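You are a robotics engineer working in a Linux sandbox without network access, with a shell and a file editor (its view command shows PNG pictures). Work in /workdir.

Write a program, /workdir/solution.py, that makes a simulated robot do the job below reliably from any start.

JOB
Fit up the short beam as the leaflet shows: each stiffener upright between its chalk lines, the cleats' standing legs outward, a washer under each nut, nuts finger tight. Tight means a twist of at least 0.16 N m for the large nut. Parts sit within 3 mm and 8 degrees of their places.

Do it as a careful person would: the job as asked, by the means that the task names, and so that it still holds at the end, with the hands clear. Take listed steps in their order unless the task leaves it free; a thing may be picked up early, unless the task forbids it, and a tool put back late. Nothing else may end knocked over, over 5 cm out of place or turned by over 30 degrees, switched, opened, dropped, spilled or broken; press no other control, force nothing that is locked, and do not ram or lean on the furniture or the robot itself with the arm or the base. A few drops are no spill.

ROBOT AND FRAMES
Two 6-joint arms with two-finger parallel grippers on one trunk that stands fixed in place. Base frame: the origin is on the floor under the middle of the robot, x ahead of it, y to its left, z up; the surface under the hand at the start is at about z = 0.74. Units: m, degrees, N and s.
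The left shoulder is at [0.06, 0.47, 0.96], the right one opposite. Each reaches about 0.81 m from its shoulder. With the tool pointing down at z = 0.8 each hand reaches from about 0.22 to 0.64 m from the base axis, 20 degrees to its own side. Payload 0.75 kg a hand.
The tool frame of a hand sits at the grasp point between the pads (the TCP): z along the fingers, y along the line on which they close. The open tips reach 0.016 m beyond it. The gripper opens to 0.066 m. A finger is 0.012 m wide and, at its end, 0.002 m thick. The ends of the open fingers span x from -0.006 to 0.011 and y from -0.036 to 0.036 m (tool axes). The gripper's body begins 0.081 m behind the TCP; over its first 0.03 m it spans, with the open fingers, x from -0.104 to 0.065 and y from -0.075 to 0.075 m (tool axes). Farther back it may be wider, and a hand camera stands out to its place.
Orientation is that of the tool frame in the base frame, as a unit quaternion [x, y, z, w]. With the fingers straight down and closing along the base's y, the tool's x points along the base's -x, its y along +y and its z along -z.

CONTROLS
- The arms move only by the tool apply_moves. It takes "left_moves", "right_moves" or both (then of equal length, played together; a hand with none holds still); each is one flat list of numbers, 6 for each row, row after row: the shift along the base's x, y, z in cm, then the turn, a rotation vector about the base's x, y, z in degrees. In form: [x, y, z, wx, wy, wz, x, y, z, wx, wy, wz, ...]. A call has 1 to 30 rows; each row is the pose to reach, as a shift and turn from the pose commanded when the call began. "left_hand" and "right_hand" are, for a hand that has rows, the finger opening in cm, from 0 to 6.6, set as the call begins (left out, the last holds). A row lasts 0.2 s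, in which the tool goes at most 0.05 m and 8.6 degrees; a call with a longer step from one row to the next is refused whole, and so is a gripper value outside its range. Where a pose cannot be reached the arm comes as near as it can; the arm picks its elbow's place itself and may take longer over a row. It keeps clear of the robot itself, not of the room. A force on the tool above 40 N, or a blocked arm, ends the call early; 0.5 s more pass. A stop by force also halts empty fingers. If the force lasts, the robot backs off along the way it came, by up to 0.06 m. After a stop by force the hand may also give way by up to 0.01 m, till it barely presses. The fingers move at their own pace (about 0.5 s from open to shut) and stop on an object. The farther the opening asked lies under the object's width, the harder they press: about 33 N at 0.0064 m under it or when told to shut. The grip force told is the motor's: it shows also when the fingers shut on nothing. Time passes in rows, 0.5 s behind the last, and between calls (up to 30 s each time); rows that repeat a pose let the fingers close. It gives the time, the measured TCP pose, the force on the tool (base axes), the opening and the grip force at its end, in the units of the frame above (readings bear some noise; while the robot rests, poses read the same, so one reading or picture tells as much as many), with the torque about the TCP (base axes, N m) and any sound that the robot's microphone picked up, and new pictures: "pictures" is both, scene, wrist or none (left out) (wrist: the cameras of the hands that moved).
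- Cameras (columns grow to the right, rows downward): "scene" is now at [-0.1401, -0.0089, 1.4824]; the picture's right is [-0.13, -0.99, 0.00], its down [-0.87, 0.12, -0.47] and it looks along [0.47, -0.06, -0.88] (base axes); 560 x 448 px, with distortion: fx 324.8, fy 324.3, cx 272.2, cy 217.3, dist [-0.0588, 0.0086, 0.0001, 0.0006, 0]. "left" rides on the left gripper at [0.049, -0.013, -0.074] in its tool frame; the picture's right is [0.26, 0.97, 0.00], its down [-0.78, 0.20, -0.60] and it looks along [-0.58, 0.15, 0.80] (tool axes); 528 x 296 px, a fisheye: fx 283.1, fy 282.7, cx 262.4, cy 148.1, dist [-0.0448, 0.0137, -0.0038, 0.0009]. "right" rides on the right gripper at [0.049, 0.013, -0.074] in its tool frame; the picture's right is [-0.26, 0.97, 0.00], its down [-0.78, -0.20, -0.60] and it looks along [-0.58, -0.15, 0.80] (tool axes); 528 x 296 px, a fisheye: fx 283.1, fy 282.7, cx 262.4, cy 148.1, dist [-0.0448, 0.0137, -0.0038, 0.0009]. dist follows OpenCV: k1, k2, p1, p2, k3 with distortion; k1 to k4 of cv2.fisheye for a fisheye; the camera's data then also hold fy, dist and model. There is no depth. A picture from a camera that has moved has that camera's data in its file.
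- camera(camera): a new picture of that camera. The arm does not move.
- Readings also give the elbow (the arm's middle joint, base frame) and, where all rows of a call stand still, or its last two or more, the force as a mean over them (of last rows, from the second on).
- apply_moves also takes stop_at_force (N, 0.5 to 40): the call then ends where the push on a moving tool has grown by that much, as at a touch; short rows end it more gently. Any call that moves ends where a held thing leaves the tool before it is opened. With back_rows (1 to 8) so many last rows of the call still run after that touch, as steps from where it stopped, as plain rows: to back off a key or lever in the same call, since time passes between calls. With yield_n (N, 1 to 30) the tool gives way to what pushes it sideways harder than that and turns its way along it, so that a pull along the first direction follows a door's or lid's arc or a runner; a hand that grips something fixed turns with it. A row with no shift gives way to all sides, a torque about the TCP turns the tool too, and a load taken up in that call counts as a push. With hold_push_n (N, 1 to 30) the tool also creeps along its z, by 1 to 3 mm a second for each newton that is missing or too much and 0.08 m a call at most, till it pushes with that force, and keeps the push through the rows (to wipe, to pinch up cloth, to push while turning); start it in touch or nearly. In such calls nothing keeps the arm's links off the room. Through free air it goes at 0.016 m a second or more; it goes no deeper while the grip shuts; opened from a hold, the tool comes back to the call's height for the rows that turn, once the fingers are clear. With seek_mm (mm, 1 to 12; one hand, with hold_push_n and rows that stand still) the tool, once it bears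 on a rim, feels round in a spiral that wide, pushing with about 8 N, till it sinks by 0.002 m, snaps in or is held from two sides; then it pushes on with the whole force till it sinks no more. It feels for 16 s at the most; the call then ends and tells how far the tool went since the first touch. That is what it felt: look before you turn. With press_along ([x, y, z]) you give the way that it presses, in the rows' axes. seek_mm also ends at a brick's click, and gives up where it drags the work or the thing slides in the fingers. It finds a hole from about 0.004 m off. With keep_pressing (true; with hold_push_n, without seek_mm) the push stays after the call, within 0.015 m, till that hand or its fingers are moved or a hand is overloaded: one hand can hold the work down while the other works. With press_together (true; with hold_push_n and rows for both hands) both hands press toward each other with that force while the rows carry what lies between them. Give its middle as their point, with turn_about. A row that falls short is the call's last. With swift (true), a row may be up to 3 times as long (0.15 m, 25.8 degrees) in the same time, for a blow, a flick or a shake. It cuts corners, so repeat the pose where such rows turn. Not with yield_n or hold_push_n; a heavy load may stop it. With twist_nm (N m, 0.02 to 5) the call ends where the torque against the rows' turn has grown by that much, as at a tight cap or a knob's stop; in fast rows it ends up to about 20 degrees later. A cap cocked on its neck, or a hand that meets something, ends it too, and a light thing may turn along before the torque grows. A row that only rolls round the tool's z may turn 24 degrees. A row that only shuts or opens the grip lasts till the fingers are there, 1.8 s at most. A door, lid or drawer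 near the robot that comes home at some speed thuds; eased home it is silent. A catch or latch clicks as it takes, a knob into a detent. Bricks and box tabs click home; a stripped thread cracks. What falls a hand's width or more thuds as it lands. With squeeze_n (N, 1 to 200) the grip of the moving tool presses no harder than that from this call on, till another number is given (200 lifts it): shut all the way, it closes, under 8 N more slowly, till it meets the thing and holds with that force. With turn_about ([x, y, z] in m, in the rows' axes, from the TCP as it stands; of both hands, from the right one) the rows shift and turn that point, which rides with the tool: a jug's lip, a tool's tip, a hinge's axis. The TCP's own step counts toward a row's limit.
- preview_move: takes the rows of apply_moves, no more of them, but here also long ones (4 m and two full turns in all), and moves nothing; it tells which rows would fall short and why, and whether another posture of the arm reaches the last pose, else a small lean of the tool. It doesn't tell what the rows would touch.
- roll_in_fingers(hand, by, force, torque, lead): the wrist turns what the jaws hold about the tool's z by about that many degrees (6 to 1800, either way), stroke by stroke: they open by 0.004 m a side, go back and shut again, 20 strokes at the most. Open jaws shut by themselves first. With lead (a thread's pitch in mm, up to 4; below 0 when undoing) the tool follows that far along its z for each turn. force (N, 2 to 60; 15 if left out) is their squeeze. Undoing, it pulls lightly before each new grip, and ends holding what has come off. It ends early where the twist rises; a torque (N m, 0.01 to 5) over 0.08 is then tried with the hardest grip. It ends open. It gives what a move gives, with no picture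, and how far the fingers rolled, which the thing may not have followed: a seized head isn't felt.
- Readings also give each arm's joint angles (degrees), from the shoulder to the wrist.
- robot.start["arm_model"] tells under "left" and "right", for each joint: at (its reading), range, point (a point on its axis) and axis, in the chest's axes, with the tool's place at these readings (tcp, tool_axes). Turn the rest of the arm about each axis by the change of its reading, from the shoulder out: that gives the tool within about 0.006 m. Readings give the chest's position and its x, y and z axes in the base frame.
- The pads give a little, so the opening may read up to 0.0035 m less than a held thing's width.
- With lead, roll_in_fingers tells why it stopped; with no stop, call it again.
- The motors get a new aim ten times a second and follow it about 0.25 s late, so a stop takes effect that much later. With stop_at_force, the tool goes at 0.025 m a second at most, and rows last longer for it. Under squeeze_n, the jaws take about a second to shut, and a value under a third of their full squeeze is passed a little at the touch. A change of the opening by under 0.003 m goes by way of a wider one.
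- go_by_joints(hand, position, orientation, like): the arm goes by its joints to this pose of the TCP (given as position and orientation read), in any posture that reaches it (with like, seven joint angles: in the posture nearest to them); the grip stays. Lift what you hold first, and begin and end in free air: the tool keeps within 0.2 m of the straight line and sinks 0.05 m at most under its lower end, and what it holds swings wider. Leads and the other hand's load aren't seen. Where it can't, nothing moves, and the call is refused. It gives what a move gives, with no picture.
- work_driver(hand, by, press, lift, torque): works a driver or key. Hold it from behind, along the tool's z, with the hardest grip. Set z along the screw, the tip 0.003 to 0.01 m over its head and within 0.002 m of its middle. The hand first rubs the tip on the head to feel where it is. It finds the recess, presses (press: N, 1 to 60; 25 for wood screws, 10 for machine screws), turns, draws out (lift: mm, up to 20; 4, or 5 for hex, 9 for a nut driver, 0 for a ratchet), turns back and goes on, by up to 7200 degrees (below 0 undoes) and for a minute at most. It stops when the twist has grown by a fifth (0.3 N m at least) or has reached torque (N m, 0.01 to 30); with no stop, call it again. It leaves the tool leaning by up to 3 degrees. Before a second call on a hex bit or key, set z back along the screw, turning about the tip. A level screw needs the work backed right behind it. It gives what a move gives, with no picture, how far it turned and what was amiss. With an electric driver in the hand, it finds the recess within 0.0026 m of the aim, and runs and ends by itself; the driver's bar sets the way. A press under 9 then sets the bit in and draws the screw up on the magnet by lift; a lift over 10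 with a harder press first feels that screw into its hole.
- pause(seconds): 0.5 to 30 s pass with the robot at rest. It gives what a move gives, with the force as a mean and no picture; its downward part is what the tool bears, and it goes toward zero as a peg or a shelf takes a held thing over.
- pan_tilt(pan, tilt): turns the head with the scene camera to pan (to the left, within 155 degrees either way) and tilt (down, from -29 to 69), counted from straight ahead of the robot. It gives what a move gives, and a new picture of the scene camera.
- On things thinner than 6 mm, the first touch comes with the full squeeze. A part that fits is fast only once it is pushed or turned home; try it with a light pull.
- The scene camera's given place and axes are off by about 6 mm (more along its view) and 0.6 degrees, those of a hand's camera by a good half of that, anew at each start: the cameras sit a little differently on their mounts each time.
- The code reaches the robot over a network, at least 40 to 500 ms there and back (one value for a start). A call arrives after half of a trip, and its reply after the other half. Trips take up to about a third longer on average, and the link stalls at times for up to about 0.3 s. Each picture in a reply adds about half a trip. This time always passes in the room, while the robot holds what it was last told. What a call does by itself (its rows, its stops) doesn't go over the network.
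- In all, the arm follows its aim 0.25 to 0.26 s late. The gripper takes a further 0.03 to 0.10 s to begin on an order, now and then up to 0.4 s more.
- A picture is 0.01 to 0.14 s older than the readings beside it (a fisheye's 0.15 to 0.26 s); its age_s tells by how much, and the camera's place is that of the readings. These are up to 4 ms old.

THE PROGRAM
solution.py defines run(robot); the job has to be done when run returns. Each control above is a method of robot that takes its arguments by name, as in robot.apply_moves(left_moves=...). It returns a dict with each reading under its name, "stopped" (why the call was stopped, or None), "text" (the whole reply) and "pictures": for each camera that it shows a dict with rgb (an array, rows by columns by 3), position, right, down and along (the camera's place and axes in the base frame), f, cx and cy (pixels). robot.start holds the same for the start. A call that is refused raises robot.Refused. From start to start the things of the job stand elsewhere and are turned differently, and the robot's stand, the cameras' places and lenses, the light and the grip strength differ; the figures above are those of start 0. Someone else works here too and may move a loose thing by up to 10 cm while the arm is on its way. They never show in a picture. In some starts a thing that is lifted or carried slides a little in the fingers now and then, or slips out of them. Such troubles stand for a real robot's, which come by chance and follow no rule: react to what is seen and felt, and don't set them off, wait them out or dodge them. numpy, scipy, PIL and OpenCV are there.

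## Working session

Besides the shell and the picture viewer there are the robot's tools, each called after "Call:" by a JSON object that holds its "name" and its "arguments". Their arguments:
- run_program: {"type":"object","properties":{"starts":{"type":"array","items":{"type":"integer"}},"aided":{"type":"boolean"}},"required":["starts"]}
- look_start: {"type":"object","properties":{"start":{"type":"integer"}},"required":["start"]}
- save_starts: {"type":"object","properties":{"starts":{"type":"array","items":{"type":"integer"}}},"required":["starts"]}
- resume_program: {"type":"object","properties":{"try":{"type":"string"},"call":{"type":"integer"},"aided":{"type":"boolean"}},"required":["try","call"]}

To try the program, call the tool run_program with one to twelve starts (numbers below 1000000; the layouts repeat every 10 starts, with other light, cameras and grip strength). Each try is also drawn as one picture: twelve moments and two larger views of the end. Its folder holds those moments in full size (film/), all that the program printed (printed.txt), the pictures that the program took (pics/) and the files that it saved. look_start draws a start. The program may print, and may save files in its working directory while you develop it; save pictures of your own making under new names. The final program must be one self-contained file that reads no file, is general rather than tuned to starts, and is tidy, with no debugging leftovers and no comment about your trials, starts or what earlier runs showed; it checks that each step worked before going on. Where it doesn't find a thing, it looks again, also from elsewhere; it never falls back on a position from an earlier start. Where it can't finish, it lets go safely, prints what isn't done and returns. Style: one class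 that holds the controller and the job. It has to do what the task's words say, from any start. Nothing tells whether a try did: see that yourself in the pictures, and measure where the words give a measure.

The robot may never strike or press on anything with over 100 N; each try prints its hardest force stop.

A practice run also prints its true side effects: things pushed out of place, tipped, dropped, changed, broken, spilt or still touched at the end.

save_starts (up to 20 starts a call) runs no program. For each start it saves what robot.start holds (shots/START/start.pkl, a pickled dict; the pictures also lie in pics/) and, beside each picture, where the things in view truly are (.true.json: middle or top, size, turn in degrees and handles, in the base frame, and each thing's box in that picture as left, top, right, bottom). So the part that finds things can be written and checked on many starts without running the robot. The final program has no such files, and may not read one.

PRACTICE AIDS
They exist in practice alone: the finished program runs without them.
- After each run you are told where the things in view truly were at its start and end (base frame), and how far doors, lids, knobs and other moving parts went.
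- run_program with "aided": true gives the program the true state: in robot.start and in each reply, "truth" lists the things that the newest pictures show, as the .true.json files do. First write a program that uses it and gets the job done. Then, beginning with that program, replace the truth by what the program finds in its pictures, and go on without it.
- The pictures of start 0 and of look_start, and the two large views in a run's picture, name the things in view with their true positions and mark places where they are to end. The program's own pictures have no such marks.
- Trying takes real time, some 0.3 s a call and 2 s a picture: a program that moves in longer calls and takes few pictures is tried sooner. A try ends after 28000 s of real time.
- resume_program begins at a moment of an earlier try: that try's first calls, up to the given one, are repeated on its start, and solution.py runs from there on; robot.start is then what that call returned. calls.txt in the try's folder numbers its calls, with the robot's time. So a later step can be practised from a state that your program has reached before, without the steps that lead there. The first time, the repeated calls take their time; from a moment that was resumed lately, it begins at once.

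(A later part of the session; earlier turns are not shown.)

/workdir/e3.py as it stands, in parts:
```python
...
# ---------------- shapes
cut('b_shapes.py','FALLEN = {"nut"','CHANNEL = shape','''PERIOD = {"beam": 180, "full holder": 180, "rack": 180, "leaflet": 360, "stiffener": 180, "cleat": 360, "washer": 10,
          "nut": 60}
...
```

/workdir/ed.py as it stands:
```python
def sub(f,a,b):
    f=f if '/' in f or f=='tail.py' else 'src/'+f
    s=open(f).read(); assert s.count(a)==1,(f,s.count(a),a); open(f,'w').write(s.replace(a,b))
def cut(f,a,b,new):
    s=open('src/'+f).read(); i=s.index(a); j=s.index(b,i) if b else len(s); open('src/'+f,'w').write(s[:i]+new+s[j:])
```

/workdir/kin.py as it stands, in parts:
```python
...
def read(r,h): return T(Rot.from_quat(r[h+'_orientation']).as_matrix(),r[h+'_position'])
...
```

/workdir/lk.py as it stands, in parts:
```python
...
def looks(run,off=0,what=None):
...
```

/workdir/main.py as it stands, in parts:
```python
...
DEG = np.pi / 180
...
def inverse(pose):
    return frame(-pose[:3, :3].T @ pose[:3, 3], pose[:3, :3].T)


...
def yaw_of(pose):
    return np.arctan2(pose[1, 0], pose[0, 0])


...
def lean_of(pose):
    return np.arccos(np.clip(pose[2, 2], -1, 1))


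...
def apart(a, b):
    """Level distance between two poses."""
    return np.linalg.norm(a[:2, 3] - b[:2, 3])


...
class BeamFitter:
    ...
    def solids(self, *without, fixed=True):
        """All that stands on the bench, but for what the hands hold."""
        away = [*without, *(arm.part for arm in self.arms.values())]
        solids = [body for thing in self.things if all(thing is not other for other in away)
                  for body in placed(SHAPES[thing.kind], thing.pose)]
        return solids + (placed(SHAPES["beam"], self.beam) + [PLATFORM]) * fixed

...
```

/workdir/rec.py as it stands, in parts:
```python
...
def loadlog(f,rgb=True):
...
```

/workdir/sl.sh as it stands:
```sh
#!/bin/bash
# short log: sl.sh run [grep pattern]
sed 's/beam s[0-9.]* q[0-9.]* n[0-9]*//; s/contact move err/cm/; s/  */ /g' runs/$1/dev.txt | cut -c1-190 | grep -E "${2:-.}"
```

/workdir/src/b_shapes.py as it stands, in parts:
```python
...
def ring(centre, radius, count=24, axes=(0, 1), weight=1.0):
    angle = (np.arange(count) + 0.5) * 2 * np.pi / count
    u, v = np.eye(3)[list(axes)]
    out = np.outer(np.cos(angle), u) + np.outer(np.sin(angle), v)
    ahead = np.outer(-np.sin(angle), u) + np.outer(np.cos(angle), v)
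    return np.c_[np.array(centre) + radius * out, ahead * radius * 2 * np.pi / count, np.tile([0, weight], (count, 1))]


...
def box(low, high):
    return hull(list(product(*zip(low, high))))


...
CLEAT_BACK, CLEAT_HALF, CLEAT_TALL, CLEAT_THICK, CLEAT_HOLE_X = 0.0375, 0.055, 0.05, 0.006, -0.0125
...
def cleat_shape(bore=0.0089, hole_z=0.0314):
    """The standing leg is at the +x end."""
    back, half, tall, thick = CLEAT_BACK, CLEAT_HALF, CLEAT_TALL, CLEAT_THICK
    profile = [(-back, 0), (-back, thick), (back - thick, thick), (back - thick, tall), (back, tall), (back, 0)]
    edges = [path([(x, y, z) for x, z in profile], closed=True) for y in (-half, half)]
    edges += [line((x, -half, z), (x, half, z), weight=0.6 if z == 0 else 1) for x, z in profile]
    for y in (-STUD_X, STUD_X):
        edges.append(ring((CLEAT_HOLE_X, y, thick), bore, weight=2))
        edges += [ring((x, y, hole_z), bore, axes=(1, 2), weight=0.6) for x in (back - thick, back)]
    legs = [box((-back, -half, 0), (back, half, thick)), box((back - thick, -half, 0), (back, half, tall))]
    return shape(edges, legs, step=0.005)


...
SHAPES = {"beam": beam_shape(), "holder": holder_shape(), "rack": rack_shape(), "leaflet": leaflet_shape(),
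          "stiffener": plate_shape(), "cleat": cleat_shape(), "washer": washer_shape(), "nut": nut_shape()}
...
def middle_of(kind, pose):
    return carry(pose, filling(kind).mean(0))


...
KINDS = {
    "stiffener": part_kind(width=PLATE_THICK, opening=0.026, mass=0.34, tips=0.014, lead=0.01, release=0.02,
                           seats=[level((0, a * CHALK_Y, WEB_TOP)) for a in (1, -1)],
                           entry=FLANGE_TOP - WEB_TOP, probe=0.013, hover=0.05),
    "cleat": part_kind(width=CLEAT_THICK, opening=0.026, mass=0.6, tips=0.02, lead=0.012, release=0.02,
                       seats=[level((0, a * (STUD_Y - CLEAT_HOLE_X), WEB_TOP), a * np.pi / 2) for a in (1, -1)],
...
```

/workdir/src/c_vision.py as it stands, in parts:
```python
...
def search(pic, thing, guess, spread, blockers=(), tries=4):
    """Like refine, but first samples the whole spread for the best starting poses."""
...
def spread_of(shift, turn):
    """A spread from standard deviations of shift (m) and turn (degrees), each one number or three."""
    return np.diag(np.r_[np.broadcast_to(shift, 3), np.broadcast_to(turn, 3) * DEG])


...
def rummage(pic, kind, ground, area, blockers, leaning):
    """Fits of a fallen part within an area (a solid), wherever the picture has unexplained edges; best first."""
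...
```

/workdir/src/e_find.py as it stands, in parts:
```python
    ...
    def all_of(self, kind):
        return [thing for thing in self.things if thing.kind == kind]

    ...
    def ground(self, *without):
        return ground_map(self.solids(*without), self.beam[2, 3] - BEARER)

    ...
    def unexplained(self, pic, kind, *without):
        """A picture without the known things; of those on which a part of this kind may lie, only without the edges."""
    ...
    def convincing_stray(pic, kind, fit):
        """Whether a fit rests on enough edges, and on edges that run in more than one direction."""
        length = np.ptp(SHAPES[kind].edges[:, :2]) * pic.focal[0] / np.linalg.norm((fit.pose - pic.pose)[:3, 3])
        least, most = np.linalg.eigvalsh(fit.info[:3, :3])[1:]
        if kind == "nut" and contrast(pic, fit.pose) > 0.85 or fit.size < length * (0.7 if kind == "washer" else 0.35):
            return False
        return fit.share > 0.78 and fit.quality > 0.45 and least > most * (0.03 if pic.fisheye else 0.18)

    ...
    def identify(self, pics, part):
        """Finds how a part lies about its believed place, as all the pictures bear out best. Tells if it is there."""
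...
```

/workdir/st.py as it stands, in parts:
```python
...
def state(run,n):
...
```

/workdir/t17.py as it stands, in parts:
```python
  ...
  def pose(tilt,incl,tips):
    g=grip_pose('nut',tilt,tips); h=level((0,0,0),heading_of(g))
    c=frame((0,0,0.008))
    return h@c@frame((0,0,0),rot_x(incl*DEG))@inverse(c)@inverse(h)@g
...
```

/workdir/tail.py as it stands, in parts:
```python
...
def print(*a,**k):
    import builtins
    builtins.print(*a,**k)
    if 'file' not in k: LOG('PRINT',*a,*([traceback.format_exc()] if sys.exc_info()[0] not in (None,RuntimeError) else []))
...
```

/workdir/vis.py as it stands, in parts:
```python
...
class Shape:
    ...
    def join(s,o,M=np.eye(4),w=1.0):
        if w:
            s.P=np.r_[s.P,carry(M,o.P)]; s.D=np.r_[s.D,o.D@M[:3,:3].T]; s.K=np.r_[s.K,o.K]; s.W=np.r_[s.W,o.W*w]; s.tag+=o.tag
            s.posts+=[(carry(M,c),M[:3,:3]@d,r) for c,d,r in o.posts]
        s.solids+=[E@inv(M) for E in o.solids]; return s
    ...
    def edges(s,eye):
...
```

```bash
cd /workdir && for r in $(ls runs | grep -E '^0(1[5-9]|2[0-6])_'); do f=runs/$r/dev.txt; [ -f $f ] && python3 - $f <<'E'
import sys,re
L=open(sys.argv[1]).read().splitlines(); kind=None; out=[]; inj=False; grasps=0
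for i,l in enumerate(L):
    m=re.search(r'PLAN (\w+)',l)
    if m: kind=m.group(1)
    if ' grasp w' in l: grasps+=1
    if ('held thing left' in l or 'slipped out' in l) and not any('DROP' in x for x in L[max(0,i-2):i]): out.append(kind+('' if 'held thing' in l else '*')+'@'+(re.search(r'!(\d+)',l).group(1) if '!' in l else ''))
if out or 1: print(sys.argv[1].split('/')[1][:3]+':'+sys.argv[1].split('start')[1].split('/')[0],grasps,' '.join(out),end=' | ')
E
done
```

```text
015:30 1  | 016:36 12 cleat@83 cleat@ nut@234 nut@357 | 016:37 2  | 017:36 0  | 018:36 3 nut@1388 nut@ | 019:41 14  | 019:44 17  | 020:40 14  | 020:42 12  | 020:43 13  | 020:45 8  | 020:46 13  | 020:47 18 cleat@124 cleat@ | 020:48 5 cleat@96 cleat@ | 020:49 15  | 021:107 1  | 021:117 1  | 021:127 1  | 021:137 1  | 021:147 1  | 021:157 1  | 021:167 1  | 021:177 0  | 023:200 5  | 023:201 6 cleat@78 cleat@ | 023:202 5  | 023:203 4  | 023:204 5  | 023:205 5  | 023:206 8 cleat@117 cleat@ | 023:207 8  | 023:208 12  | 023:209 13  | 023:210 14  | 023:211 13  | 024:45 4  | 024:46 1 stiffener@23 stiffener@ | 024:47 16  | 024:48 15 washer@107 washer@ | 024:50 1  | 024:51 2 stiffener@46 stiffener@ | 024:54 16  | 024:55 1  | 024:56 1  | 024:57 21 cleat@90 cleat@ | 024:58 2  | 024:59 8 cleat@71 cleat@ | 025:45 12  | 025:46 17  | 025:47 18  | 025:50 5  | 025:502 5  | 025:51 3 cleat@57 cleat@ | 025:55 2  | 025:56 16 nut@641 | 025:58 15  | 025:59 3 cleat@69 cleat@ | 025:600 6  | 025:607 6  | 026:500 21 cleat@87 cleat@ nut@335 nut@ | 026:502 16  | 026:505 8 stiffener@23 stiffener@ | 026:507 15  | 026:508 6  | 026:601 12  | 026:602 7  | 026:603 7  | 026:604 1  | 026:606 10  | 026:608 1  | 026:609 5  | Traceback (most recent call last):
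  File "<stdin>", line 7, in <module>
TypeError: unsupported operand type(s) for +: 'NoneType' and 'str'
Traceback (most recent call last):
  File "<stdin>", line 7, in <module>
TypeError: unsupported operand type(s) for +: 'NoneType' and 'str'
Traceback (most recent call last):
  File "<stdin>", line 7, in <module>
TypeError: unsupported operand type(s) for +: 'NoneType' and 'str'
Traceback (most recent call last):
  File "<stdin>", line 7, in <module>
TypeError: unsupported operand type(s) for +: 'NoneType' and 'str'
Traceback (most recent call last):
  File "<stdin>", line 7, in <module>
TypeError: unsupported operand type(s) for +: 'NoneType' and 'str'
Traceback (most recent call last):
  File "<stdin>", line 7, in <module>
TypeError: unsupported operand type(s) for +: 'NoneType' and 'str'
Traceback (most recent call last):
  File "<stdin>", line 7, in <module>
TypeError: unsupported operand type(s) for +: 'NoneType' and 'str'
```

```bash
cd /workdir && for s in 608 502 505 507 508; do echo "== $s"; ./sl.sh 026_start$s 'DROP|notice|CONFIRM|PRINT|ABORT|END|STANDUP|SHOVE' | cut -c1-140 | awk '{k=$0; sub(/^[^ ]+ /,"",k); if (k==p) {n++} else {if(n) print "  x" n; n=0; print}; p=k}' | tail -14; done
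```

```text
== 608
24/77s DROP stiffener 10 20 open [-43.3 237.2 112.1] y-65
PRINT Trouble: injected drop
29/84s notice stiffener []
  x12
49/377s notice stiffener [('stiffener', '[-313.1 318.7 -8.2] y91 L90')]
51/388s notice stiffener []
51/388s CONFIRM stiffener [-313.1 318.7 -8.2] y91 L90 -> False [-313.1 318.7 -8.2] y91 L90 true [0.54, 0.234] z0.74 y-71 t90 35s
53/426s notice stiffener []
  x13
ABORT not found
70/662s END {'stiffener': 2, 'cleat': 2, 'washer': 0, 'nut': 0}
== 502
339/1075s notice nut []
340/1083s notice nut [('nut', '[-106.5 121.5 12.4] y-151 L90')]
343/1102s notice nut []
343/1102s CONFIRM nut [-106.5 121.5 12.4] y-151 L90 -> False [-106.5 121.5 12.4] y-151 L90 true [0.467, 0.15] z0.816 y-115 t0 12s
345/1124s notice nut [('nut', '[-137.8 651.1 -0.3] y-157 L90')]
347/1134s notice nut []
347/1134s CONFIRM nut [-137.8 651.1 -0.3] y-157 L90 -> False [-137.8 651.1 -0.3] y-157 L90 true [0.467, 0.15] z0.816 y-115 t0 9s
348/1147s notice nut []
  x1
350/1161s notice nut [('nut', '[-286.9 355.4 -11.8] y-1')]
352/1174s notice nut []
352/1174s CONFIRM nut [-286.9 355.4 -11.8] y-1 -> False [-286.9 355.4 -11.8] y-1 true [0.467, 0.15] z0.816 y-115 t0 8s
ABORT not found
352/1174s END {'stiffener': 0, 'cleat': 0, 'washer': 0, 'nut': 2}
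== 505
PRINT Trouble: the left arm's move ended early: stopped in row 16 (left hand): the held thing left the tool; the commanded pose is now the m
28/83s notice stiffener []
32/124s CONFIRM stiffener [-94.9 302.4 -11.8] y102 -> True [-95.3 302.6 -12.1] y102 true [0.351, 0.254] z0.74 y-78 t0 17s
111/324s DROP washer 12 14 open [ 1. 150.7 116.1] y-6
PRINT Trouble: injected drop
116/333s notice washer [('washer', '[ 1.7 148.6 49.6] y-0')]
119/349s CONFIRM washer [ 1.7 148.6 49.6] y-0 -> True [ 1.3 149.1 49.7] y-0 true [0.447, 0.099] z0.801 y-43 t0 3s
147/423s DROP washer 18 20 open [ 22.5 -129.3 118.4] y3
PRINT Trouble: injected drop
152/431s notice washer []
  x27
ABORT not found
192/638s END {'stiffener': 0, 'cleat': 0, 'washer': 3, 'nut': 4}
== 507
PRINT Trouble: injected drop
187/449s notice washer [('washer', '[-135.8 -56.4 -12.2] y0')]
190/465s CONFIRM washer [-135.8 -56.4 -12.2] y0 -> True [-135.6 -56.3 -12.3] y0 true [0.459, -0.106] z0.74 y-140 t0 2s
229/550s DROP washer 4 12 open [-174.7 186.8 113.8] y-10
PRINT Trouble: injected drop
234/558s notice washer []
  x3
243/604s notice washer [('washer', '[ 373. -641.3 -13.8] y0')]
246/618s notice washer []
246/618s CONFIRM washer [ 373. -641.3 -13.8] y0 -> False [ 373. -641.3 -13.8] y0 true [0.623, -0.2] z0.801 y-168 t0 1s
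248/628s notice washer []
  x22
ABORT not found
275/762s END {'stiffener': 0, 'cleat': 0, 'washer': 2, 'nut': 4}
== 508
124/298s notice washer [('washer', '[-46.7 136.6 51.7] y-0')]
126/305s notice washer [('washer', '[ 276.7 -621.3 -11.6] y-0')]
126/305s CONFIRM washer [-46.7 136.6 51.7] y-0 -> False [-46.7 136.6 51.7] y-0 true [0.549, 0.136] z0.801 y-63 t180 4s
129/320s notice washer []
129/320s CONFIRM washer [ 276.7 -621.3 -11.6] y-0 -> False [ 276.7 -621.3 -11.6] y-0 true [0.42, 0.024] z0.756 y-90 t0 2s
132/333s notice washer []
  x9
146/407s notice washer [('washer', '[204.7 640.9 -12.9] y0')]
149/422s notice washer []
149/422s CONFIRM washer [204.7 640.9 -12.9] y0 -> False [204.7 640.9 -12.9] y0 true [0.42, 0.186] z0.756 y-90 t0 3s
151/435s notice washer []
  x15
ABORT not found
172/547s END {'stiffener': 0, 'cleat': 0, 'washer': 4, 'nut': 4}
```

```bash
cd /workdir && for r in 016_start36 020_start47 020_start48 023_start201 023_start206 024_start46 024_start48 024_start51 024_start57 024_start59 025_start51 025_start59 026_start500 026_start505; do echo "== $r"; ./sl.sh $r | grep -B2 -E '^ ?!.*held thing left' | grep -v DROP | cut -c1-125 | sed 's/the held thing left the tool; the commanded pose is now the measured one//' | grep -E 'grasp|!|held|cm' | head -4; done
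```

```text
== 016_start36
82/212s grasp w 0.0059 33.9 off [ 1.3 -0.1 0.1]
 !83 stopped in row 28 (left hand): 
 !234 stopped in row 1 (left hand): 
 !357 stopped in row 5 (left hand): 
== 020_start47
123/310s grasp w 0.0059 28.0 off [ 0.7 -0.5 0. ]
 !124 stopped in row 11 (right hand): 
== 020_start48
94/259s grasp w 0.0056 32.8 off [ 1. -0. 0.3]
95/264s held [0. 0. 0.] [0. 0. 0.] same at [ 1.9 -160.7 107.7] y-90 lean1.2 true [0.588, -0.177] z0.795 y-91 t31
 !96 stopped in row 1 (right hand): 
== 023_start201
77/198s grasp w 0.0058 33.0 off [ 0. -0.7 -0.1]
 !78 stopped in row 11 (right hand): 
89/233s grasp w 0.0059 32.7 off [-0.3 0.4 0. ]
 !91 stopped in row 9 (right hand): 
== 023_start206
98/245s grasp w 0.0058 32.9 off [-0.1 0.1 0. ]
 !100 stopped in row 6 (left hand): 
116/279s grasp w 0.0055 32.9 off [-1.2 -0.4 -0.5]
 !117 stopped in row 9 (right hand): 
== 024_start46
22/79s grasp w 0.0074 33.4 off [ 1. -0.1 0. ]
 !23 stopped in row 24 (left hand):  heard: thud
== 024_start48
106/289s grasp w 0.0269 33.2 off [0.5 1.9 0.3]
 !107 stopped in row 8 (left hand): 
== 024_start51
45/119s grasp w 0.0077 33.4 off [ 0.5 -0.9 -0.2]
 !46 stopped in row 9 (right hand): 
== 024_start57
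89/238s grasp w 0.006 23.8 off [ 1.6 -0.5 0.2]
 !90 stopped in row 18 (left hand):  heard: thud
== 024_start59
70/183s grasp w 0.006 23.0 off [ 0.7 -0.3 0.1]
 !71 stopped in row 11 (left hand): 
== 025_start51
56/148s grasp w 0.0059 33.0 off [-0.2 -0.2 0.1]
 !57 stopped in row 17 (left hand): 
== 025_start59
68/161s grasp w 0.0058 23.1 off [-0.9 -0. -0.1]
 !69 stopped in row 13 (left hand):  heard: thud
== 026_start500
86/222s grasp w 0.006 20.4 off [-0.5 -0.3 0.1]
 !87 stopped in row 10 (right hand): 
333/977s cm [-1. 0.9 6.5] F [-8.7, 6.7, 17.1] [-29. 150.7 67.9] y23
334/978s cm [ 1.9 -0.5 7.5] F [-1.4, 0.0, -1.5] [-26.7 149.9 83.4] y23
== 026_start505
22/72s grasp w 0.0077 25.7 off [-0.6 -0.5 -0.3]
 !23 stopped in row 16 (left hand):  heard: thud
```

```bash
cd /workdir && ./sl.sh 026_start609 | grep -v -E '^ (File|self|~|  )|^ [a-z~^]' | sed -n '/PLAN cleat/,$p' | cut -c1-165 | head -50; ls runs/026_start609/ov | tail -32 | tr '\n' ' '
```

```text
92/251s PLAN cleat [134.8 313.3 -12. ] y100 -> 0 seat left c3.0 t43 h10>0 1s
93/258s see True s0.90 q0.57 n139 [132.7 310.1 -11.8] y97 moved [-2.1 -3.3 0.2] beam nofit true [0.627, 0.36] z0.74 y97 t0
94/260s see True s0.86 q0.58 n172 [132.5 310.1 -11.6] y97 moved [-0.2 -0. 0.2] beam nofit true [0.627, 0.36] z0.74 y97 t0
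97/264s grasp w 0.0056 32.9 off [0.4 0.2 0.1]
98/268s DROP cleat 11 14 open [ 44.5 196.8 110. ] y92
PRINT Trouble: injected drop
103/276s seated False [ 0. 162.5 43.5] y90 lean0.0 true [0.62, 0.52] z0.703 y-113 t147
103/276s seated False [ -0. -162.5 43.5] y-90 lean0.0 true [0.459, -0.188] z0.74 y5 t0
103/276s notice cleat [('cleat', '[132.6 484. 13.1] y-114 L148')]
104/288s see False nofit [132.6 484. 13.1] y-114 L148 moved [0. 0. 0.] beam nofit true [0.62, 0.52] z0.703 y-113 t147
105/291s see False nofit [132.6 484. 13.1] y-114 L148 moved [0. 0. 0.] beam nofit true [0.62, 0.52] z0.703 y-113 t147
105/291s notice cleat [('cleat', '[421.9 389.8 26.3] y5 L90')]
105/291s CONFIRM cleat [132.6 484. 13.1] y-114 L148 -> False [132.6 484. 13.1] y-114 L148 true [0.62, 0.52] z0.703 y-113 t147 37s
106/324s see False nofit [421.9 389.8 26.3] y5 L90 moved [0. 0. 0.] beam nofit true [0.62, 0.52] z0.703 y-113 t147
107/327s see False nofit [421.9 389.8 26.3] y5 L90 moved [0. 0. 0.] beam nofit true [0.62, 0.52] z0.703 y-113 t147
107/327s notice cleat []
107/327s CONFIRM cleat [421.9 389.8 26.3] y5 L90 -> False [421.9 389.8 26.3] y5 L90 true [0.62, 0.52] z0.703 y-113 t147 47s
109/361s survey le[739 62] ra[315 154] wa[315 235] wa[315 181] wa[315 127] wa[315 73] ho[ 347 -291] ho[345 394] nu[ 264 -122] nu[ 372 -167] nu[339 13] nu[375 81] cl[
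110/372s see False nofit [418.4 515.2 25.8] y-4 L90 moved [0. 0. 0.] beam nofit true [0.62, 0.52] z0.703 y-113 t147
111/375s see False nofit [418.4 515.2 25.8] y-4 L90 moved [0. 0. 0.] beam nofit true [0.62, 0.52] z0.703 y-113 t147
111/375s CONFIRM cleat [418.4 515.2 25.8] y-4 L90 -> True [473.2 492.5 24.7] y-32 L90 true [0.62, 0.52] z0.703 y-113 t147 25s
111/375s STANDUP cleat 1 [473.2 492.5 24.7] y-32 L90 true [0.62, 0.52] z0.703 y-113 t147
111/375s SHOVE cleat [473.2 492.5 24.7] y-32 L90 None
111/375s CONFIRM cleat [473.2 492.5 24.7] y-32 L90 -> False [473.2 492.5 24.7] y-32 L90 true [0.62, 0.52] z0.703 y-113 t147 0s
PRINT Trouble: no way was found to move a cleat
113/404s survey le[739 62] ra[315 154] wa[315 235] wa[315 181] wa[315 127] wa[315 73] ho[ 347 -291] ho[345 394] nu[ 264 -122] nu[ 372 -167] nu[339 13] nu[375 81] cl[
114/420s seated False [ 0. 162.5 43.5] y90 lean0.0 true [0.62, 0.52] z0.703 y-113 t147
114/420s seated False [ 0. -162.5 43.5] y-90 lean0.0 true [0.459, -0.188] z0.74 y5 t0
114/420s notice cleat []
116/459s seated False [ 0. 162.5 43.5] y90 lean0.0 true [0.62, 0.52] z0.703 y-113 t147
116/459s seated False [ 0. -162.5 43.5] y-90 lean0.0 true [0.459, -0.188] z0.74 y5 t0
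116/459s notice cleat [('cleat', '[132.9 484.2 13.1] y-114 L148')]
117/469s see False nofit [132.9 484.2 13.1] y-114 L148 moved [0. 0. 0.] beam nofit true [0.62, 0.52] z0.703 y-113 t147
118/472s see False nofit [132.9 484.2 13.1] y-114 L148 moved [0. 0. 0.] beam nofit true [0.62, 0.52] z0.703 y-113 t147
118/472s notice cleat []
118/472s CONFIRM cleat [132.9 484.2 13.1] y-114 L148 -> False [132.9 484.2 13.1] y-114 L148 true [0.62, 0.52] z0.703 y-113 t147 46s
119/507s seated False [ 0. 162.5 43.5] y90 lean0.0 true [0.62, 0.52] z0.703 y-113 t147
119/507s seated False [ 0. -162.5 43.5] y-90 lean0.0 true [0.459, -0.188] z0.74 y5 t0
119/507s notice cleat []
120/541s seated False [ 0. 162.5 43.5] y90 lean0.0 beam nofit true [0.62, 0.52] z0.703 y-113 t147
120/541s seated False [ 0. -162.5 43.5] y-90 lean0.0 beam nofit true [0.459, -0.188] z0.74 y5 t0
120/541s notice cleat [('cleat', '[422.5 416.2 26.2] y-0 L90')]
121/550s see False nofit [422.5 416.2 26.2] y-0 L90 moved [0. 0. 0.] beam nofit true [0.62, 0.52] z0.703 y-113 t147
122/553s see False nofit [422.5 416.2 26.2] y-0 L90 moved [0. 0. 0.] beam nofit true [0.62, 0.52] z0.703 y-113 t147
122/553s notice cleat []
122/553s CONFIRM cleat [422.5 416.2 26.2] y-0 L90 -> False [422.5 416.2 26.2] y-0 L90 true [0.62, 0.52] z0.703 y-113 t147 48s
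123/586s seated False [ 0. 162.5 43.5] y90 lean0.0 true [0.62, 0.52] z0.703 y-113 t147
123/586s seated False [ 0. -162.5 43.5] y-90 lean0.0 true [0.459, -0.188] z0.74 y5 t0
123/586s notice cleat []
124/616s seated False [ 0. 162.5 43.5] y90 lean0.0 beam nofit true [0.62, 0.52] z0.703 y-113 t147
0146_id0.jpg 0146_id1.jpg 0146_notice_cleat.jpg 0146_see.jpg 0147_notice_cleat.jpg 0147_seated.jpg 0149_seated.jpg 0151_notice_cleat.jpg 0151_notice_nut.jpg 0152_notice_cleat.jpg 0152_seated.jpg 0154_notice_cleat.jpg 0154_seated.jpg 0155_see.jpg 0156_id0.jpg 0156_id1.jpg 0156_notice_cleat.jpg 0156_see.jpg 0157_notice_cleat.jpg 0157_seated.jpg 0158_notice_cleat.jpg 0158_seated.jpg 0159_notice_cleat.jpg 0159_seated.jpg 0160_see.jpg 0161_id0.jpg 0161_id1.jpg 0161_see.jpg 0163_notice_cleat.jpg 0163_notice_nut.jpg 0164_notice_cleat.jpg 0164_seated.jpg 
```

```bash
cd /workdir && cat ovm.py; cat x3.py; python3 - <<'E'
import cv2,numpy as np
d='runs/026_start609/ov/'
ims=[cv2.resize(cv2.imread(d+n),(792,444)) for n in ('0103_notice_cleat.jpg','0105_id0.jpg','0105_id1.jpg','0111_id0.jpg')]
cv2.imwrite('v/a.png',np.vstack([np.hstack(ims[:2]),np.hstack(ims[2:])]))
E
```

```text
import sys,cv2,glob,numpy as np
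# ovm.py run:call ... -> v/a.png (overlay pictures of the dev logger)
ims=[]
for a in sys.argv[1:]:
    r,n=a.split(':'); f=sorted(glob.glob(f'runs/{r}/ov/{int(n):04d}_*'),key=lambda f:'see' not in f)[0]
    im=cv2.imread(f); im=cv2.resize(im,(660,int(660*im.shape[0]/im.shape[1]))); cv2.putText(im,r[9:]+' '+f.split('/')[-1],(5,18),0,0.55,(0,255,255),2); ims.append(im[:372])
ims+=[ims[0]*0]*(len(ims)%2); h=min(i.shape[0] for i in ims)
cv2.imwrite('v/a.png',np.vstack([np.hstack([j[:h] for j in ims[i:i+2]]) for i in range(0,len(ims),2)]))

class Inj(Dev):
    drops={}; carrying=False; last='nut'; rescuing=False
    def stand_up(s,part):
        LOG(s.tag(),'STANDUP',part.kind,rest_of(part.kind,part.pose),s.rel(part.pose),s.true(part.kind,part.pose)); s.rescuing=True
        try: return super().stand_up(part)
        finally: s.rescuing=False
    def travel(s,hand,goal,**k):
        s.carrying=bool(s.arms[hand].part) and not s.rescuing
        try: return super().travel(hand,goal,**k)
        finally: s.carrying=False
    def follow(s,hand,poses,*a,**k):
        arm=s.arms[hand]
        if s.carrying and arm.part and s.drops.get(arm.part.kind) and k.get('free',True) and len(poses)>3:
            s.carrying=False; kind=arm.part.kind
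            if s.drops[kind].pop(0):
                n=int(s.rng.integers(min(4,len(poses)),len(poses)+1))
                super().follow(hand,poses[:n]); soft=KINDS[kind].mass and s.rng.random()<0.5
                LOG(s.tag(),'DROP',kind,n,len(poses),'soft' if soft else 'open',s.rel(s.tool(hand)@arm.hold))
                rest=poses[n:n+3] or poses[-1:]
                if soft:
                    super().follow(hand,rest+rest[-1:]*6,free=False,squeeze_n=1.0); s.send(hand,[arm.aim],squeeze_n=200)
                if s.gripping(hand):
                    super().follow(hand,rest,opening=KINDS[kind].width+0.012,free=False); s.send(hand,[arm.aim]*3,0.0)
                raise RuntimeError('injected drop')
        return super().follow(hand,poses,*a,**k)
    def undone(s,kind): return super().undone(kind) if STEPS.index(kind)<=STEPS.index(s.last) else 0
    def run_down(s,nut):
        if not s.drops: return super().run_down(nut)
        nut.tight=True; h=next(h for h in SIDE if np.linalg.norm(s.tool(h)[:3,3]-PARKED[h][:3,3])>0.03); s.move(h,s.view_of(h,s.tool(h),0.025),0.012)
def startno():
    import re
    return int(re.search(r'start(\d+)',os.getcwd()).group(1))
def run(robot):
    s=Inj(robot); k=startno(); s.rng=np.random.default_rng(k)
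    if 300<=k<400: s.drops={'stiffener':[1,0,0,1]}; s.last='stiffener'
    if 400<=k<500: s.drops={'cleat':[1,0,1,0,1]}; s.last='cleat'
    if 500<=k<600: s.drops={'washer':[1,0,1,0,0,1],'nut':[1,0,1,0,1]}
    if 600<=k<700: s.drops={'stiffener':[1,0,0,1],'cleat':[1,0,1,0,1]}; s.last='cleat'
    try: s.do_job()
    except Exception: LOG(traceback.format_exc()); raise
    finally: LOG(s.tag(),'END',{k:s.undone(k) for k in STEPS})
```

View /workdir/v/a.png

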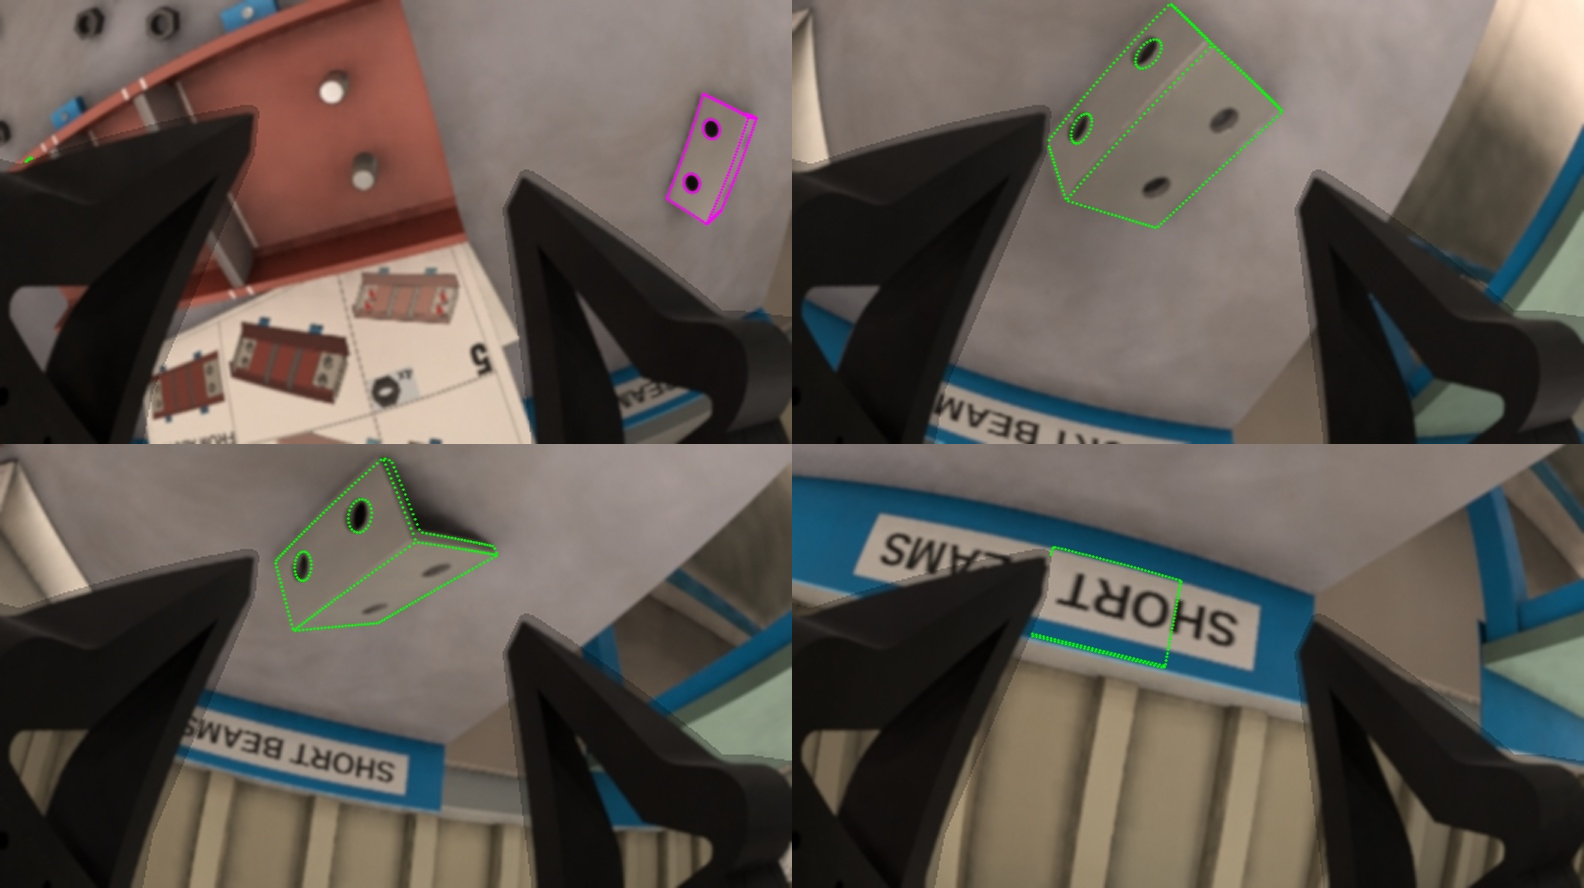

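```bash
cd /workdir && cat st.py lk.py t27.py t30.py; cat build.sh mk.sh
```

```text
import pickle,sys
from main import *
np.set_printoptions(precision=1,suppress=True,linewidth=220)
def state(run,n):
    f=open(f'runs/{run}/states.pkl','rb'); last=None
    while True:
        try: k,s=pickle.load(f)
        except EOFError: break
        if k<=n: last=s
    b=BeamFitter.__new__(BeamFitter); vars(b).update(last)
    for t in b.things: vars(t).setdefault('stray',False); vars(t).setdefault('confirmed',False)
    vars(b).setdefault('refuted',[])
    return b
import pickle
from main import *
from rec import loadlog
from dev import show,mont
np.set_printoptions(precision=1,suppress=True,linewidth=220)
def looks(run,off=0,what=None):
    L=loadlog(run+'/log.pkl'); f=open(run+'/looks.pkl','rb'); out=[]
    while True:
        try: d=SimpleNamespace(**pickle.load(f))
        except EOFError: return out
        if what and d.what not in what: continue
        r=L[d.n-off][2]
        if not r['pictures']: continue
        d.cam,raw=list(r['pictures'].items())[0]; d.pic=picture(raw); d.pic.pose=d.pose; d.reply=r
        d.pic.free=np.unpackbits(d.free)[:d.pic.free.size].reshape(d.pic.free.shape); out.append(d)
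from lk import *
from st import state
import time
for run,n in (('025_start55',58),('025_start50',106)):
    Ls=looks('runs/'+run,0,['see']); Ls=[d for d in Ls if n-3<=d.n<=n][-2:]
    s=state(run,n); s.beam=Ls[-1].beam; s.things=Ls[-1].things
    for a in s.arms.values(): a.part=None
    part=min(s.all_of(Ls[-1].kind),key=lambda p:apart(p.pose,Ls[-1].guess)); kind=part.kind
    rel=lambda p:f"{(inverse(s.beam)@p)[:3,3]*1000} y{yaw_of(p)/DEG:.0f} L{lean_of(p)/DEG:.0f}"
    g=s.ground(part); print(run,rel(part.pose),'grounded',rel(grounded(g,kind,part.pose)))
    for d in Ls:
        v=s.unexplained(d.pic,kind,part)
        for name,p in (('raw',d.pic),('view',v)):
            f=polish(p,SHAPES[kind],part.pose,s.solids(part),0.001); print(d.n,name,rel(f.pose),f"s{f.share:.2f} q{f.quality:.2f} n{f.size:.0f}",s.convincing_stray(p,kind,f),np.linalg.eigvalsh(f.info[:3,:3]))
        f=polish_fallen(v,kind,part.pose,g,s.solids(part)); print('  pf',f and (rel(f.pose),f.share))
        m=middle_of(kind,part.pose); r=np.array([1,1,4])*0.06; t=time.process_time()
        for f in rummage(v,kind,g,box(m-r,m+r),s.solids(part),False)[:4]: print('    r',rel(f.pose),f"s{f.share:.2f} q{f.quality:.2f} n{f.size:.0f}")
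        print(time.process_time()-t)
from lk import *
from st import state
import time
for run,n in (('025_start55',58),('025_start50',106)):
    Ls=looks('runs/'+run,0,['see']); Ls=[d for d in Ls if n-3<=d.n<=n][-2:]
    s=state(run,n); s.beam=Ls[-1].beam; s.things=Ls[-1].things
    for a in s.arms.values(): a.part=None
    part=min(s.all_of(Ls[-1].kind),key=lambda p:apart(p.pose,Ls[-1].guess)); kind=part.kind
    rel=lambda p:f"{(inverse(s.beam)@p)[:3,3]*1000} y{yaw_of(p)/DEG:.0f} L{lean_of(p)/DEG:.0f}"
    t=time.process_time(); print(s.identify([d.pic for d in Ls],part),rel(part.pose),time.process_time()-t)
for run,n in (('025_start55',60),('025_start600',31)):
    d=[d for d in looks('runs/'+run,0,['notice_stiffener']) if d.n==n][0]
    s=state(run,n); s.beam=d.beam; s.things=d.things; s.refuted=[]; s.dropped=carry(s.beam,[-0.05,0.28,-0.012])
    for a in s.arms.values(): a.part=None
    k=len(s.things); s.notice(d.pic,'stiffener'); print([rel(t.pose) for t in s.things[k:]])
#!/bin/bash
cd /workdir; cat src/[a-y]_*.py > main.py; python3 -c "import main"
#!/bin/bash
cd /workdir; ./build.sh && cat main.py tail.py "$@" > solution.py && python3 -c "import solution"
```

```bash
cd /workdir && python3 - <<'E'
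from ed import *
sub('b_shapes.py','''        edges.append(ring((CLEAT_HOLE_X, y, thick), bore, weight=2))
''','''        edges += [ring((CLEAT_HOLE_X, y, z), bore, weight=2) for z in (0, thick)]
''')
E
./build.sh; cat > t32.py <<'E'
# replay of identify: t32.py run call
from lk import *
from st import state
import time,sys
def setup(run,d):
    s=state(run,d.n); s.beam=d.beam; s.things=d.things; s.refuted=[]
    for a in s.arms.values(): a.part=None
    return s
def rel(s,p): return f"{(inverse(s.beam)@p)[:3,3]*1000} y{yaw_of(p)/DEG:.0f} L{lean_of(p)/DEG:.0f}"
def fs(f): return f"s{f.share:.2f} q{f.quality:.2f} n{f.size:.0f} v{f.value:.0f}" if f else 'none'
if __name__=='__main__':
  for a in sys.argv[1:]:
    run,n=a.split(':'); n=int(n)
    Ls=[d for d in looks('runs/'+run,0,['see']) if n-3<=d.n<=n][-2:]; d=Ls[-1]; s=setup(run,d)
    part=min(s.all_of(d.kind),key=lambda p:apart(p.pose,d.guess)); kind=part.kind
    s.dropped=part.pose[:3,3]
    for d in Ls:
        v=s.unexplained(d.pic,kind,part); f=search(v,SHAPES[kind],part.pose,spread_of(0.002,1),s.solids(part)); print(d.n,'believed',fs(f),f and s.convincing_stray(v,kind,f))
        m=middle_of(kind,part.pose); r=np.array([1,1,4])*(0.06 if KINDS[kind].mass else 0.025)
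        for f in rummage(v,kind,s.ground(part),box(m-r,m+r),s.solids(part),False)[:3]: print('    r',rel(s,f.pose),fs(f),s.convincing_stray(v,kind,f))
    t=time.process_time(); print(s.identify([d.pic for d in Ls],part),rel(s,part.pose),time.process_time()-t)
E
OMP_NUM_THREADS=1 python3 t32.py 026_start609:105 026_start609:118 026_start609:111
```

```text
104 believed s0.78 q0.49 n170 v81 False
    r [131.2 481.5  13.1] y-113 L147 s0.79 q0.48 n170 v82 True
    r [131.2 481.5  13.1] y-113 L147 s0.79 q0.48 n170 v82 True
    r [131.2 481.5  13.1] y-113 L147 s0.80 q0.48 n170 v82 True
105 believed s0.78 q0.59 n156 v92 True
    r [132.  482.1  13. ] y-113 L148 s0.78 q0.59 n157 v92 True
    r [132.  482.1  13. ] y-113 L148 s0.78 q0.59 n157 v92 True
    r [132.  482.2  13. ] y-113 L148 s0.78 q0.59 n157 v92 False
True [132.  482.1  13. ] y-113 L148 27.164456129
117 believed s0.76 q0.47 n170 v78 False
    r [131.5 481.7  13. ] y-113 L147 s0.72 q0.45 n171 v77 False
    r [131.5 481.7  13. ] y-113 L147 s0.71 q0.45 n171 v77 False
    r [131.5 481.7  13. ] y-113 L147 s0.71 q0.45 n171 v77 False
118 believed s0.81 q0.60 n156 v93 True
    r [132.2 482.1  13. ] y-113 L148 s0.81 q0.60 n157 v94 True
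    r [132.2 482.1  13. ] y-113 L148 s0.82 q0.60 n157 v94 True
    r [132.2 482.1  13. ] y-113 L148 s0.81 q0.60 n157 v94 True
True [132.3 482.1  13. ] y-113 L148 23.018790634
110 believed s0.51 q0.38 n119 v42 False
    r [424.2 544.3  26.3] y152 L90 s0.52 q0.47 n134 v62 False
    r [475.8 569.4  25.7] y-116 L90 s0.56 q0.48 n114 v54 False
    r [476.2 569.5  25.6] y-120 L90 s0.57 q0.47 n114 v53 False
111 believed s0.46 q0.37 n119 v41 False
    r [423.1 543.9  26.2] y162 L90 s0.49 q0.45 n135 v60 False
    r [464.4 561.3  25.9] y-36 L90 s0.40 q0.32 n181 v58 False
    r [472.8 568.5  25.3] y144 L90 s0.60 q0.46 n116 v52 False
False [418.4 515.2  25.8] y106 L90 19.933342170000003
```

```bash
cd /workdir && python3 - <<'E'
import cv2,numpy as np
fs=['026_start608/ov/0029_notice_stiffener.jpg','026_start505/ov/0152_notice_washer.jpg','026_start507/ov/0234_notice_washer.jpg','026_start508/ov/0126_id1.jpg']
ims=[cv2.resize(cv2.imread('runs/'+n),(792,444)) for n in fs]
cv2.imwrite('v/a.png',np.vstack([np.hstack(ims[:2]),np.hstack(ims[2:])]))
E
for s in 502 505 507 508; do python3 - $s <<'E'
import sys
from rec import loadlog
L=loadlog(f'runs/026_start{sys.argv[1]}/log.pkl'); T={}
for n,k,r in L[-60:]:
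    for t in r.get('truth') or []:
        if t['name'] in('thick washer','large nut'): T[(t['name'][-6:],tuple(t['centre'][:2]))]=(t['foot_top_z'],t['tilt'])
print(sys.argv[1],[(k,v) for k,v in T.items() if (sys.argv[1]=='502')==('nut' in k[0])])
E
done; ./sl.sh 026_start502 'DROP|PRINT' | tail -4 | cut -c1-120
```

```text
502 [(('ge nut', (0.443, 0.002)), ([0.795, 0.808], 0)), (('ge nut', (0.467, 0.15)), ([0.816, 0.829], 0)), (('ge nut', (0.523, -0.15)), ([0.816, 0.829], 0)), (('ge nut', (0.437, -0.154)), ([0.794, 0.819], 24))]
505 [(('washer', (0.447, 0.099)), ([0.801, 0.805], 0)), (('washer', (0.416, 0.1)), ([0.801, 0.805], 0)), (('washer', (0.27, 0.028)), ([0.756, 0.76], 0)), (('washer', (0.27, -0.026)), ([0.756, 0.76], 0)), (('washer', (0.272, 0.028)), ([0.756, 0.76], 1)), (('washer', (0.467, -0.18)), ([0.869, 0.874], 1)), (('washer', (0.415, -0.188)), ([0.797, 0.831], 55))]
507 [(('washer', (0.42, 0.136)), ([0.756, 0.76], 0)), (('washer', (0.623, -0.2)), ([0.801, 0.805], 0)), (('washer', (0.622, 0.1)), ([0.801, 0.805], 0)), (('washer', (0.42, -0.026)), ([0.756, 0.76], 0)), (('washer', (0.623, 0.101)), ([0.813, 0.818], 2)), (('washer', (0.622, 0.101)), ([0.811, 0.816], 2)), (('washer', (0.623, 0.1)), ([0.807, 0.812], 1)), (('washer', (0.421, 0.138)), ([0.756, 0.761], 2)), (('washer', (0.422, 0.138)), ([0.865, 0.87], 2)), (('washer', (0.421, 0.137)), ([0.756, 0.76], 0))]
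508 [(('washer', (0.42, 0.186)), ([0.756, 0.76], 0)), (('washer', (0.42, 0.132)), ([0.756, 0.76], 0)), (('washer', (0.42, 0.078)), ([0.756, 0.76], 0)), (('washer', (0.42, 0.024)), ([0.756, 0.76], 0)), (('washer', (0.422, 0.131)), ([0.756, 0.761], 2)), (('washer', (0.52, 0.131)), ([0.868, 0.873], 2)), (('washer', (0.549, 0.136)), ([0.801, 0.806], 180))]
262/638s DROP nut 30 32 open [ 19.5 -144.6 112.4] y83
PRINT Trouble: injected drop
292/736s DROP nut 23 27 open [ -52.9 -153.1 109.7] y85
PRINT Trouble: injected drop
```

View /workdir/v/a.png

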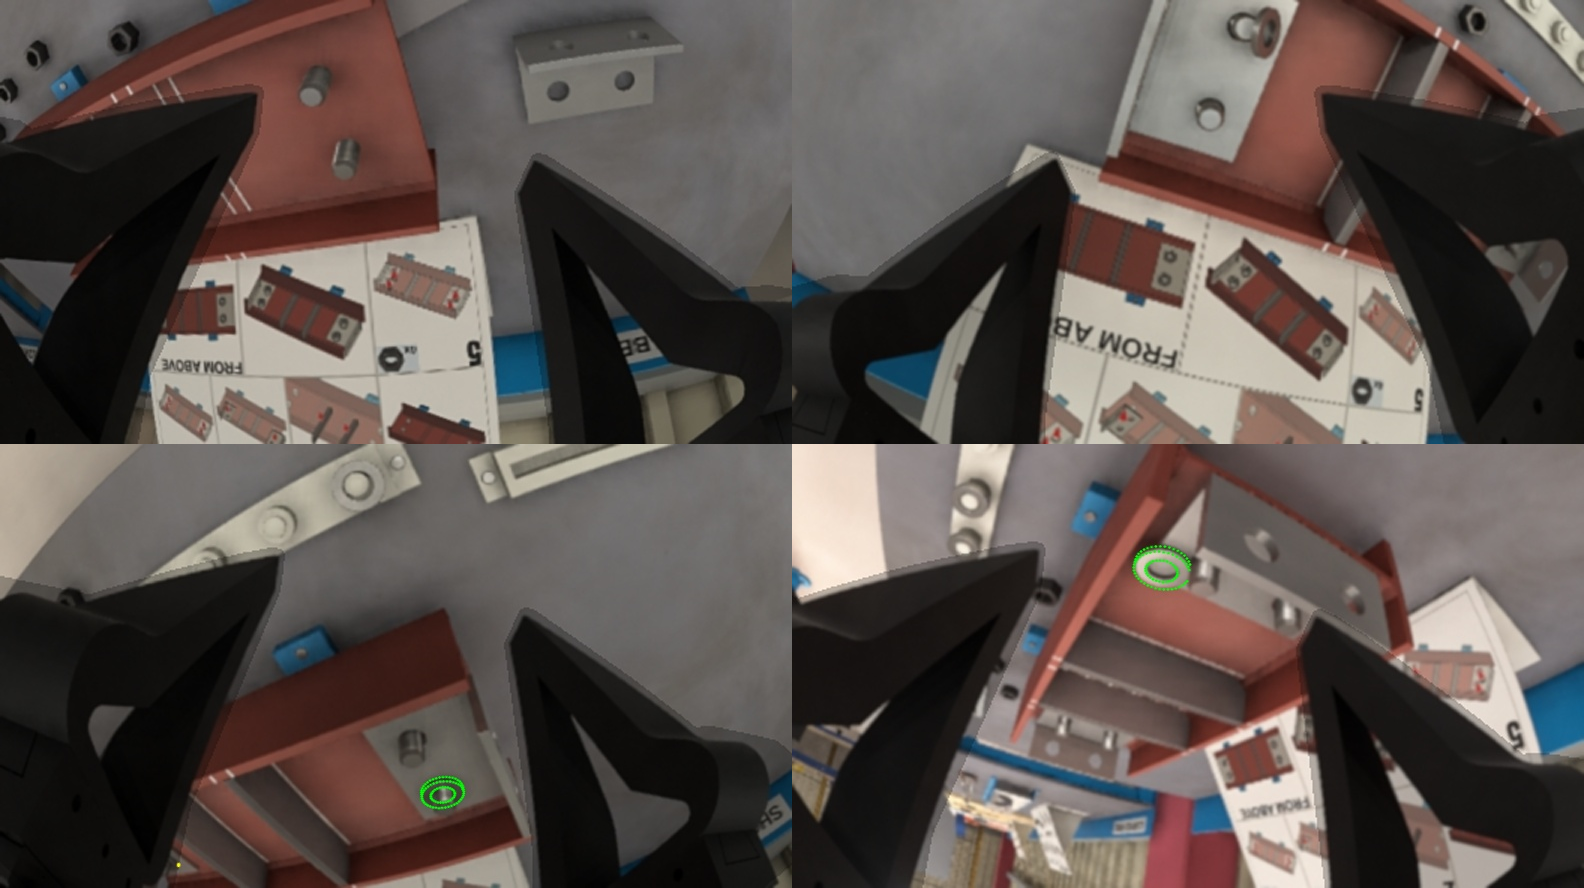

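```bash
cd /workdir && ./sl.sh 026_start502 | sed -n '/PLAN nut/,$p' | grep -E 'PLAN|DROP|PRINT|CONFIRM|nut (True|False)|notice nut \[\(' | cut -c1-135 | head -24; python3 - <<'E'
import cv2,numpy as np,glob
fs=sorted(glob.glob('runs/026_start608/ov/00[3-4]*notice_stiff*'))[:9]
ims=[cv2.putText(cv2.resize(cv2.imread(n),(528,296)),n.split('/')[-1][:4],(5,18),0,0.6,(0,255,255),2) for n in fs]
cv2.imwrite('v/a.png',np.vstack([np.hstack(ims[i:i+3]) for i in (0,3,6)]))
E
```

```text
216/501s PLAN nut [-125.9 -44.8 -12. ] y-30 -> 0 seat left c0.5 t20 h1>80 0s
224/523s DROP nut 10 20 open [-61. 11.8 109.5] y-69
PRINT Trouble: injected drop
229/532s notice nut [('nut', '[-51.7 2. 43.8] y40')]
232/550s CONFIRM nut [-51.7 2. 43.8] y40 -> True [-52. 1.6 43.8] y42 true [0.443, 0.002] z0.795 y101 t0 4s
232/550s PLAN nut [-203.7 -77.7 -12. ] y-30 -> 1 seat left c0.2 t10 h-59>107 1s
253/605s PLAN nut [-107.2 -178.3 -12. ] y10 -> 2 seat right c0.4 t20 h-19>141 1s
256/620s PLAN nut [-107.6 -178.4 -12.1] y31 -> 2 seat right c0.2 t10 h2>-179 2s
262/638s DROP nut 30 32 open [ 19.5 -144.6 112.4] y83
PRINT Trouble: injected drop
267/648s nut False z12.0 d[0. 0. 0.] 0 z0.795 y-105 t0 | 311>311:1w23
267/648s nut False z6.0 d[0. 0. 0.] 0 z0.795 y-105 t0 | 
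267/648s nut False z0.0 d[0. 0. 0.] 0 z0.795 y-105 t0 | 
267/648s notice nut [('nut', '[-20.4 -63. 43.8] y13')]
270/669s CONFIRM nut [-20.4 -63. 43.8] y13 -> True [-20.3 -63.5 43.8] y14 true [0.475, -0.063] z0.795 y-105 t0 5s
270/669s PLAN nut [-20.3 -63.5 43.8] y14 -> 2 seat right c1.1 t20 h95>141 2s
286/714s PLAN nut [-179.4 -186. -12. ] y20 -> 3 seat right c0.1 t0 h51>-164 1s
287/721s PLAN nut [-180.1 -185.6 -11.3] y29 -> 3 seat right c0.1 t0 h60>-164 2s
292/736s DROP nut 23 27 open [ -52.9 -153.1 109.7] y85
PRINT Trouble: injected drop
298/748s nut False z12.0 d[0. 0. 0.] 0 z0.794 y-156 t24 | 222>222:-9w23
298/748s nut False z6.0 d[0. 0. 0.] 0 z0.794 y-156 t24 | 
298/748s nut False z0.0 d[0. 0. 0.] 0 z0.794 y-156 t24 | 
301/765s nut False z12.0 d[0. 0. 0.] 0 z0.794 y-156 t24 | 
```

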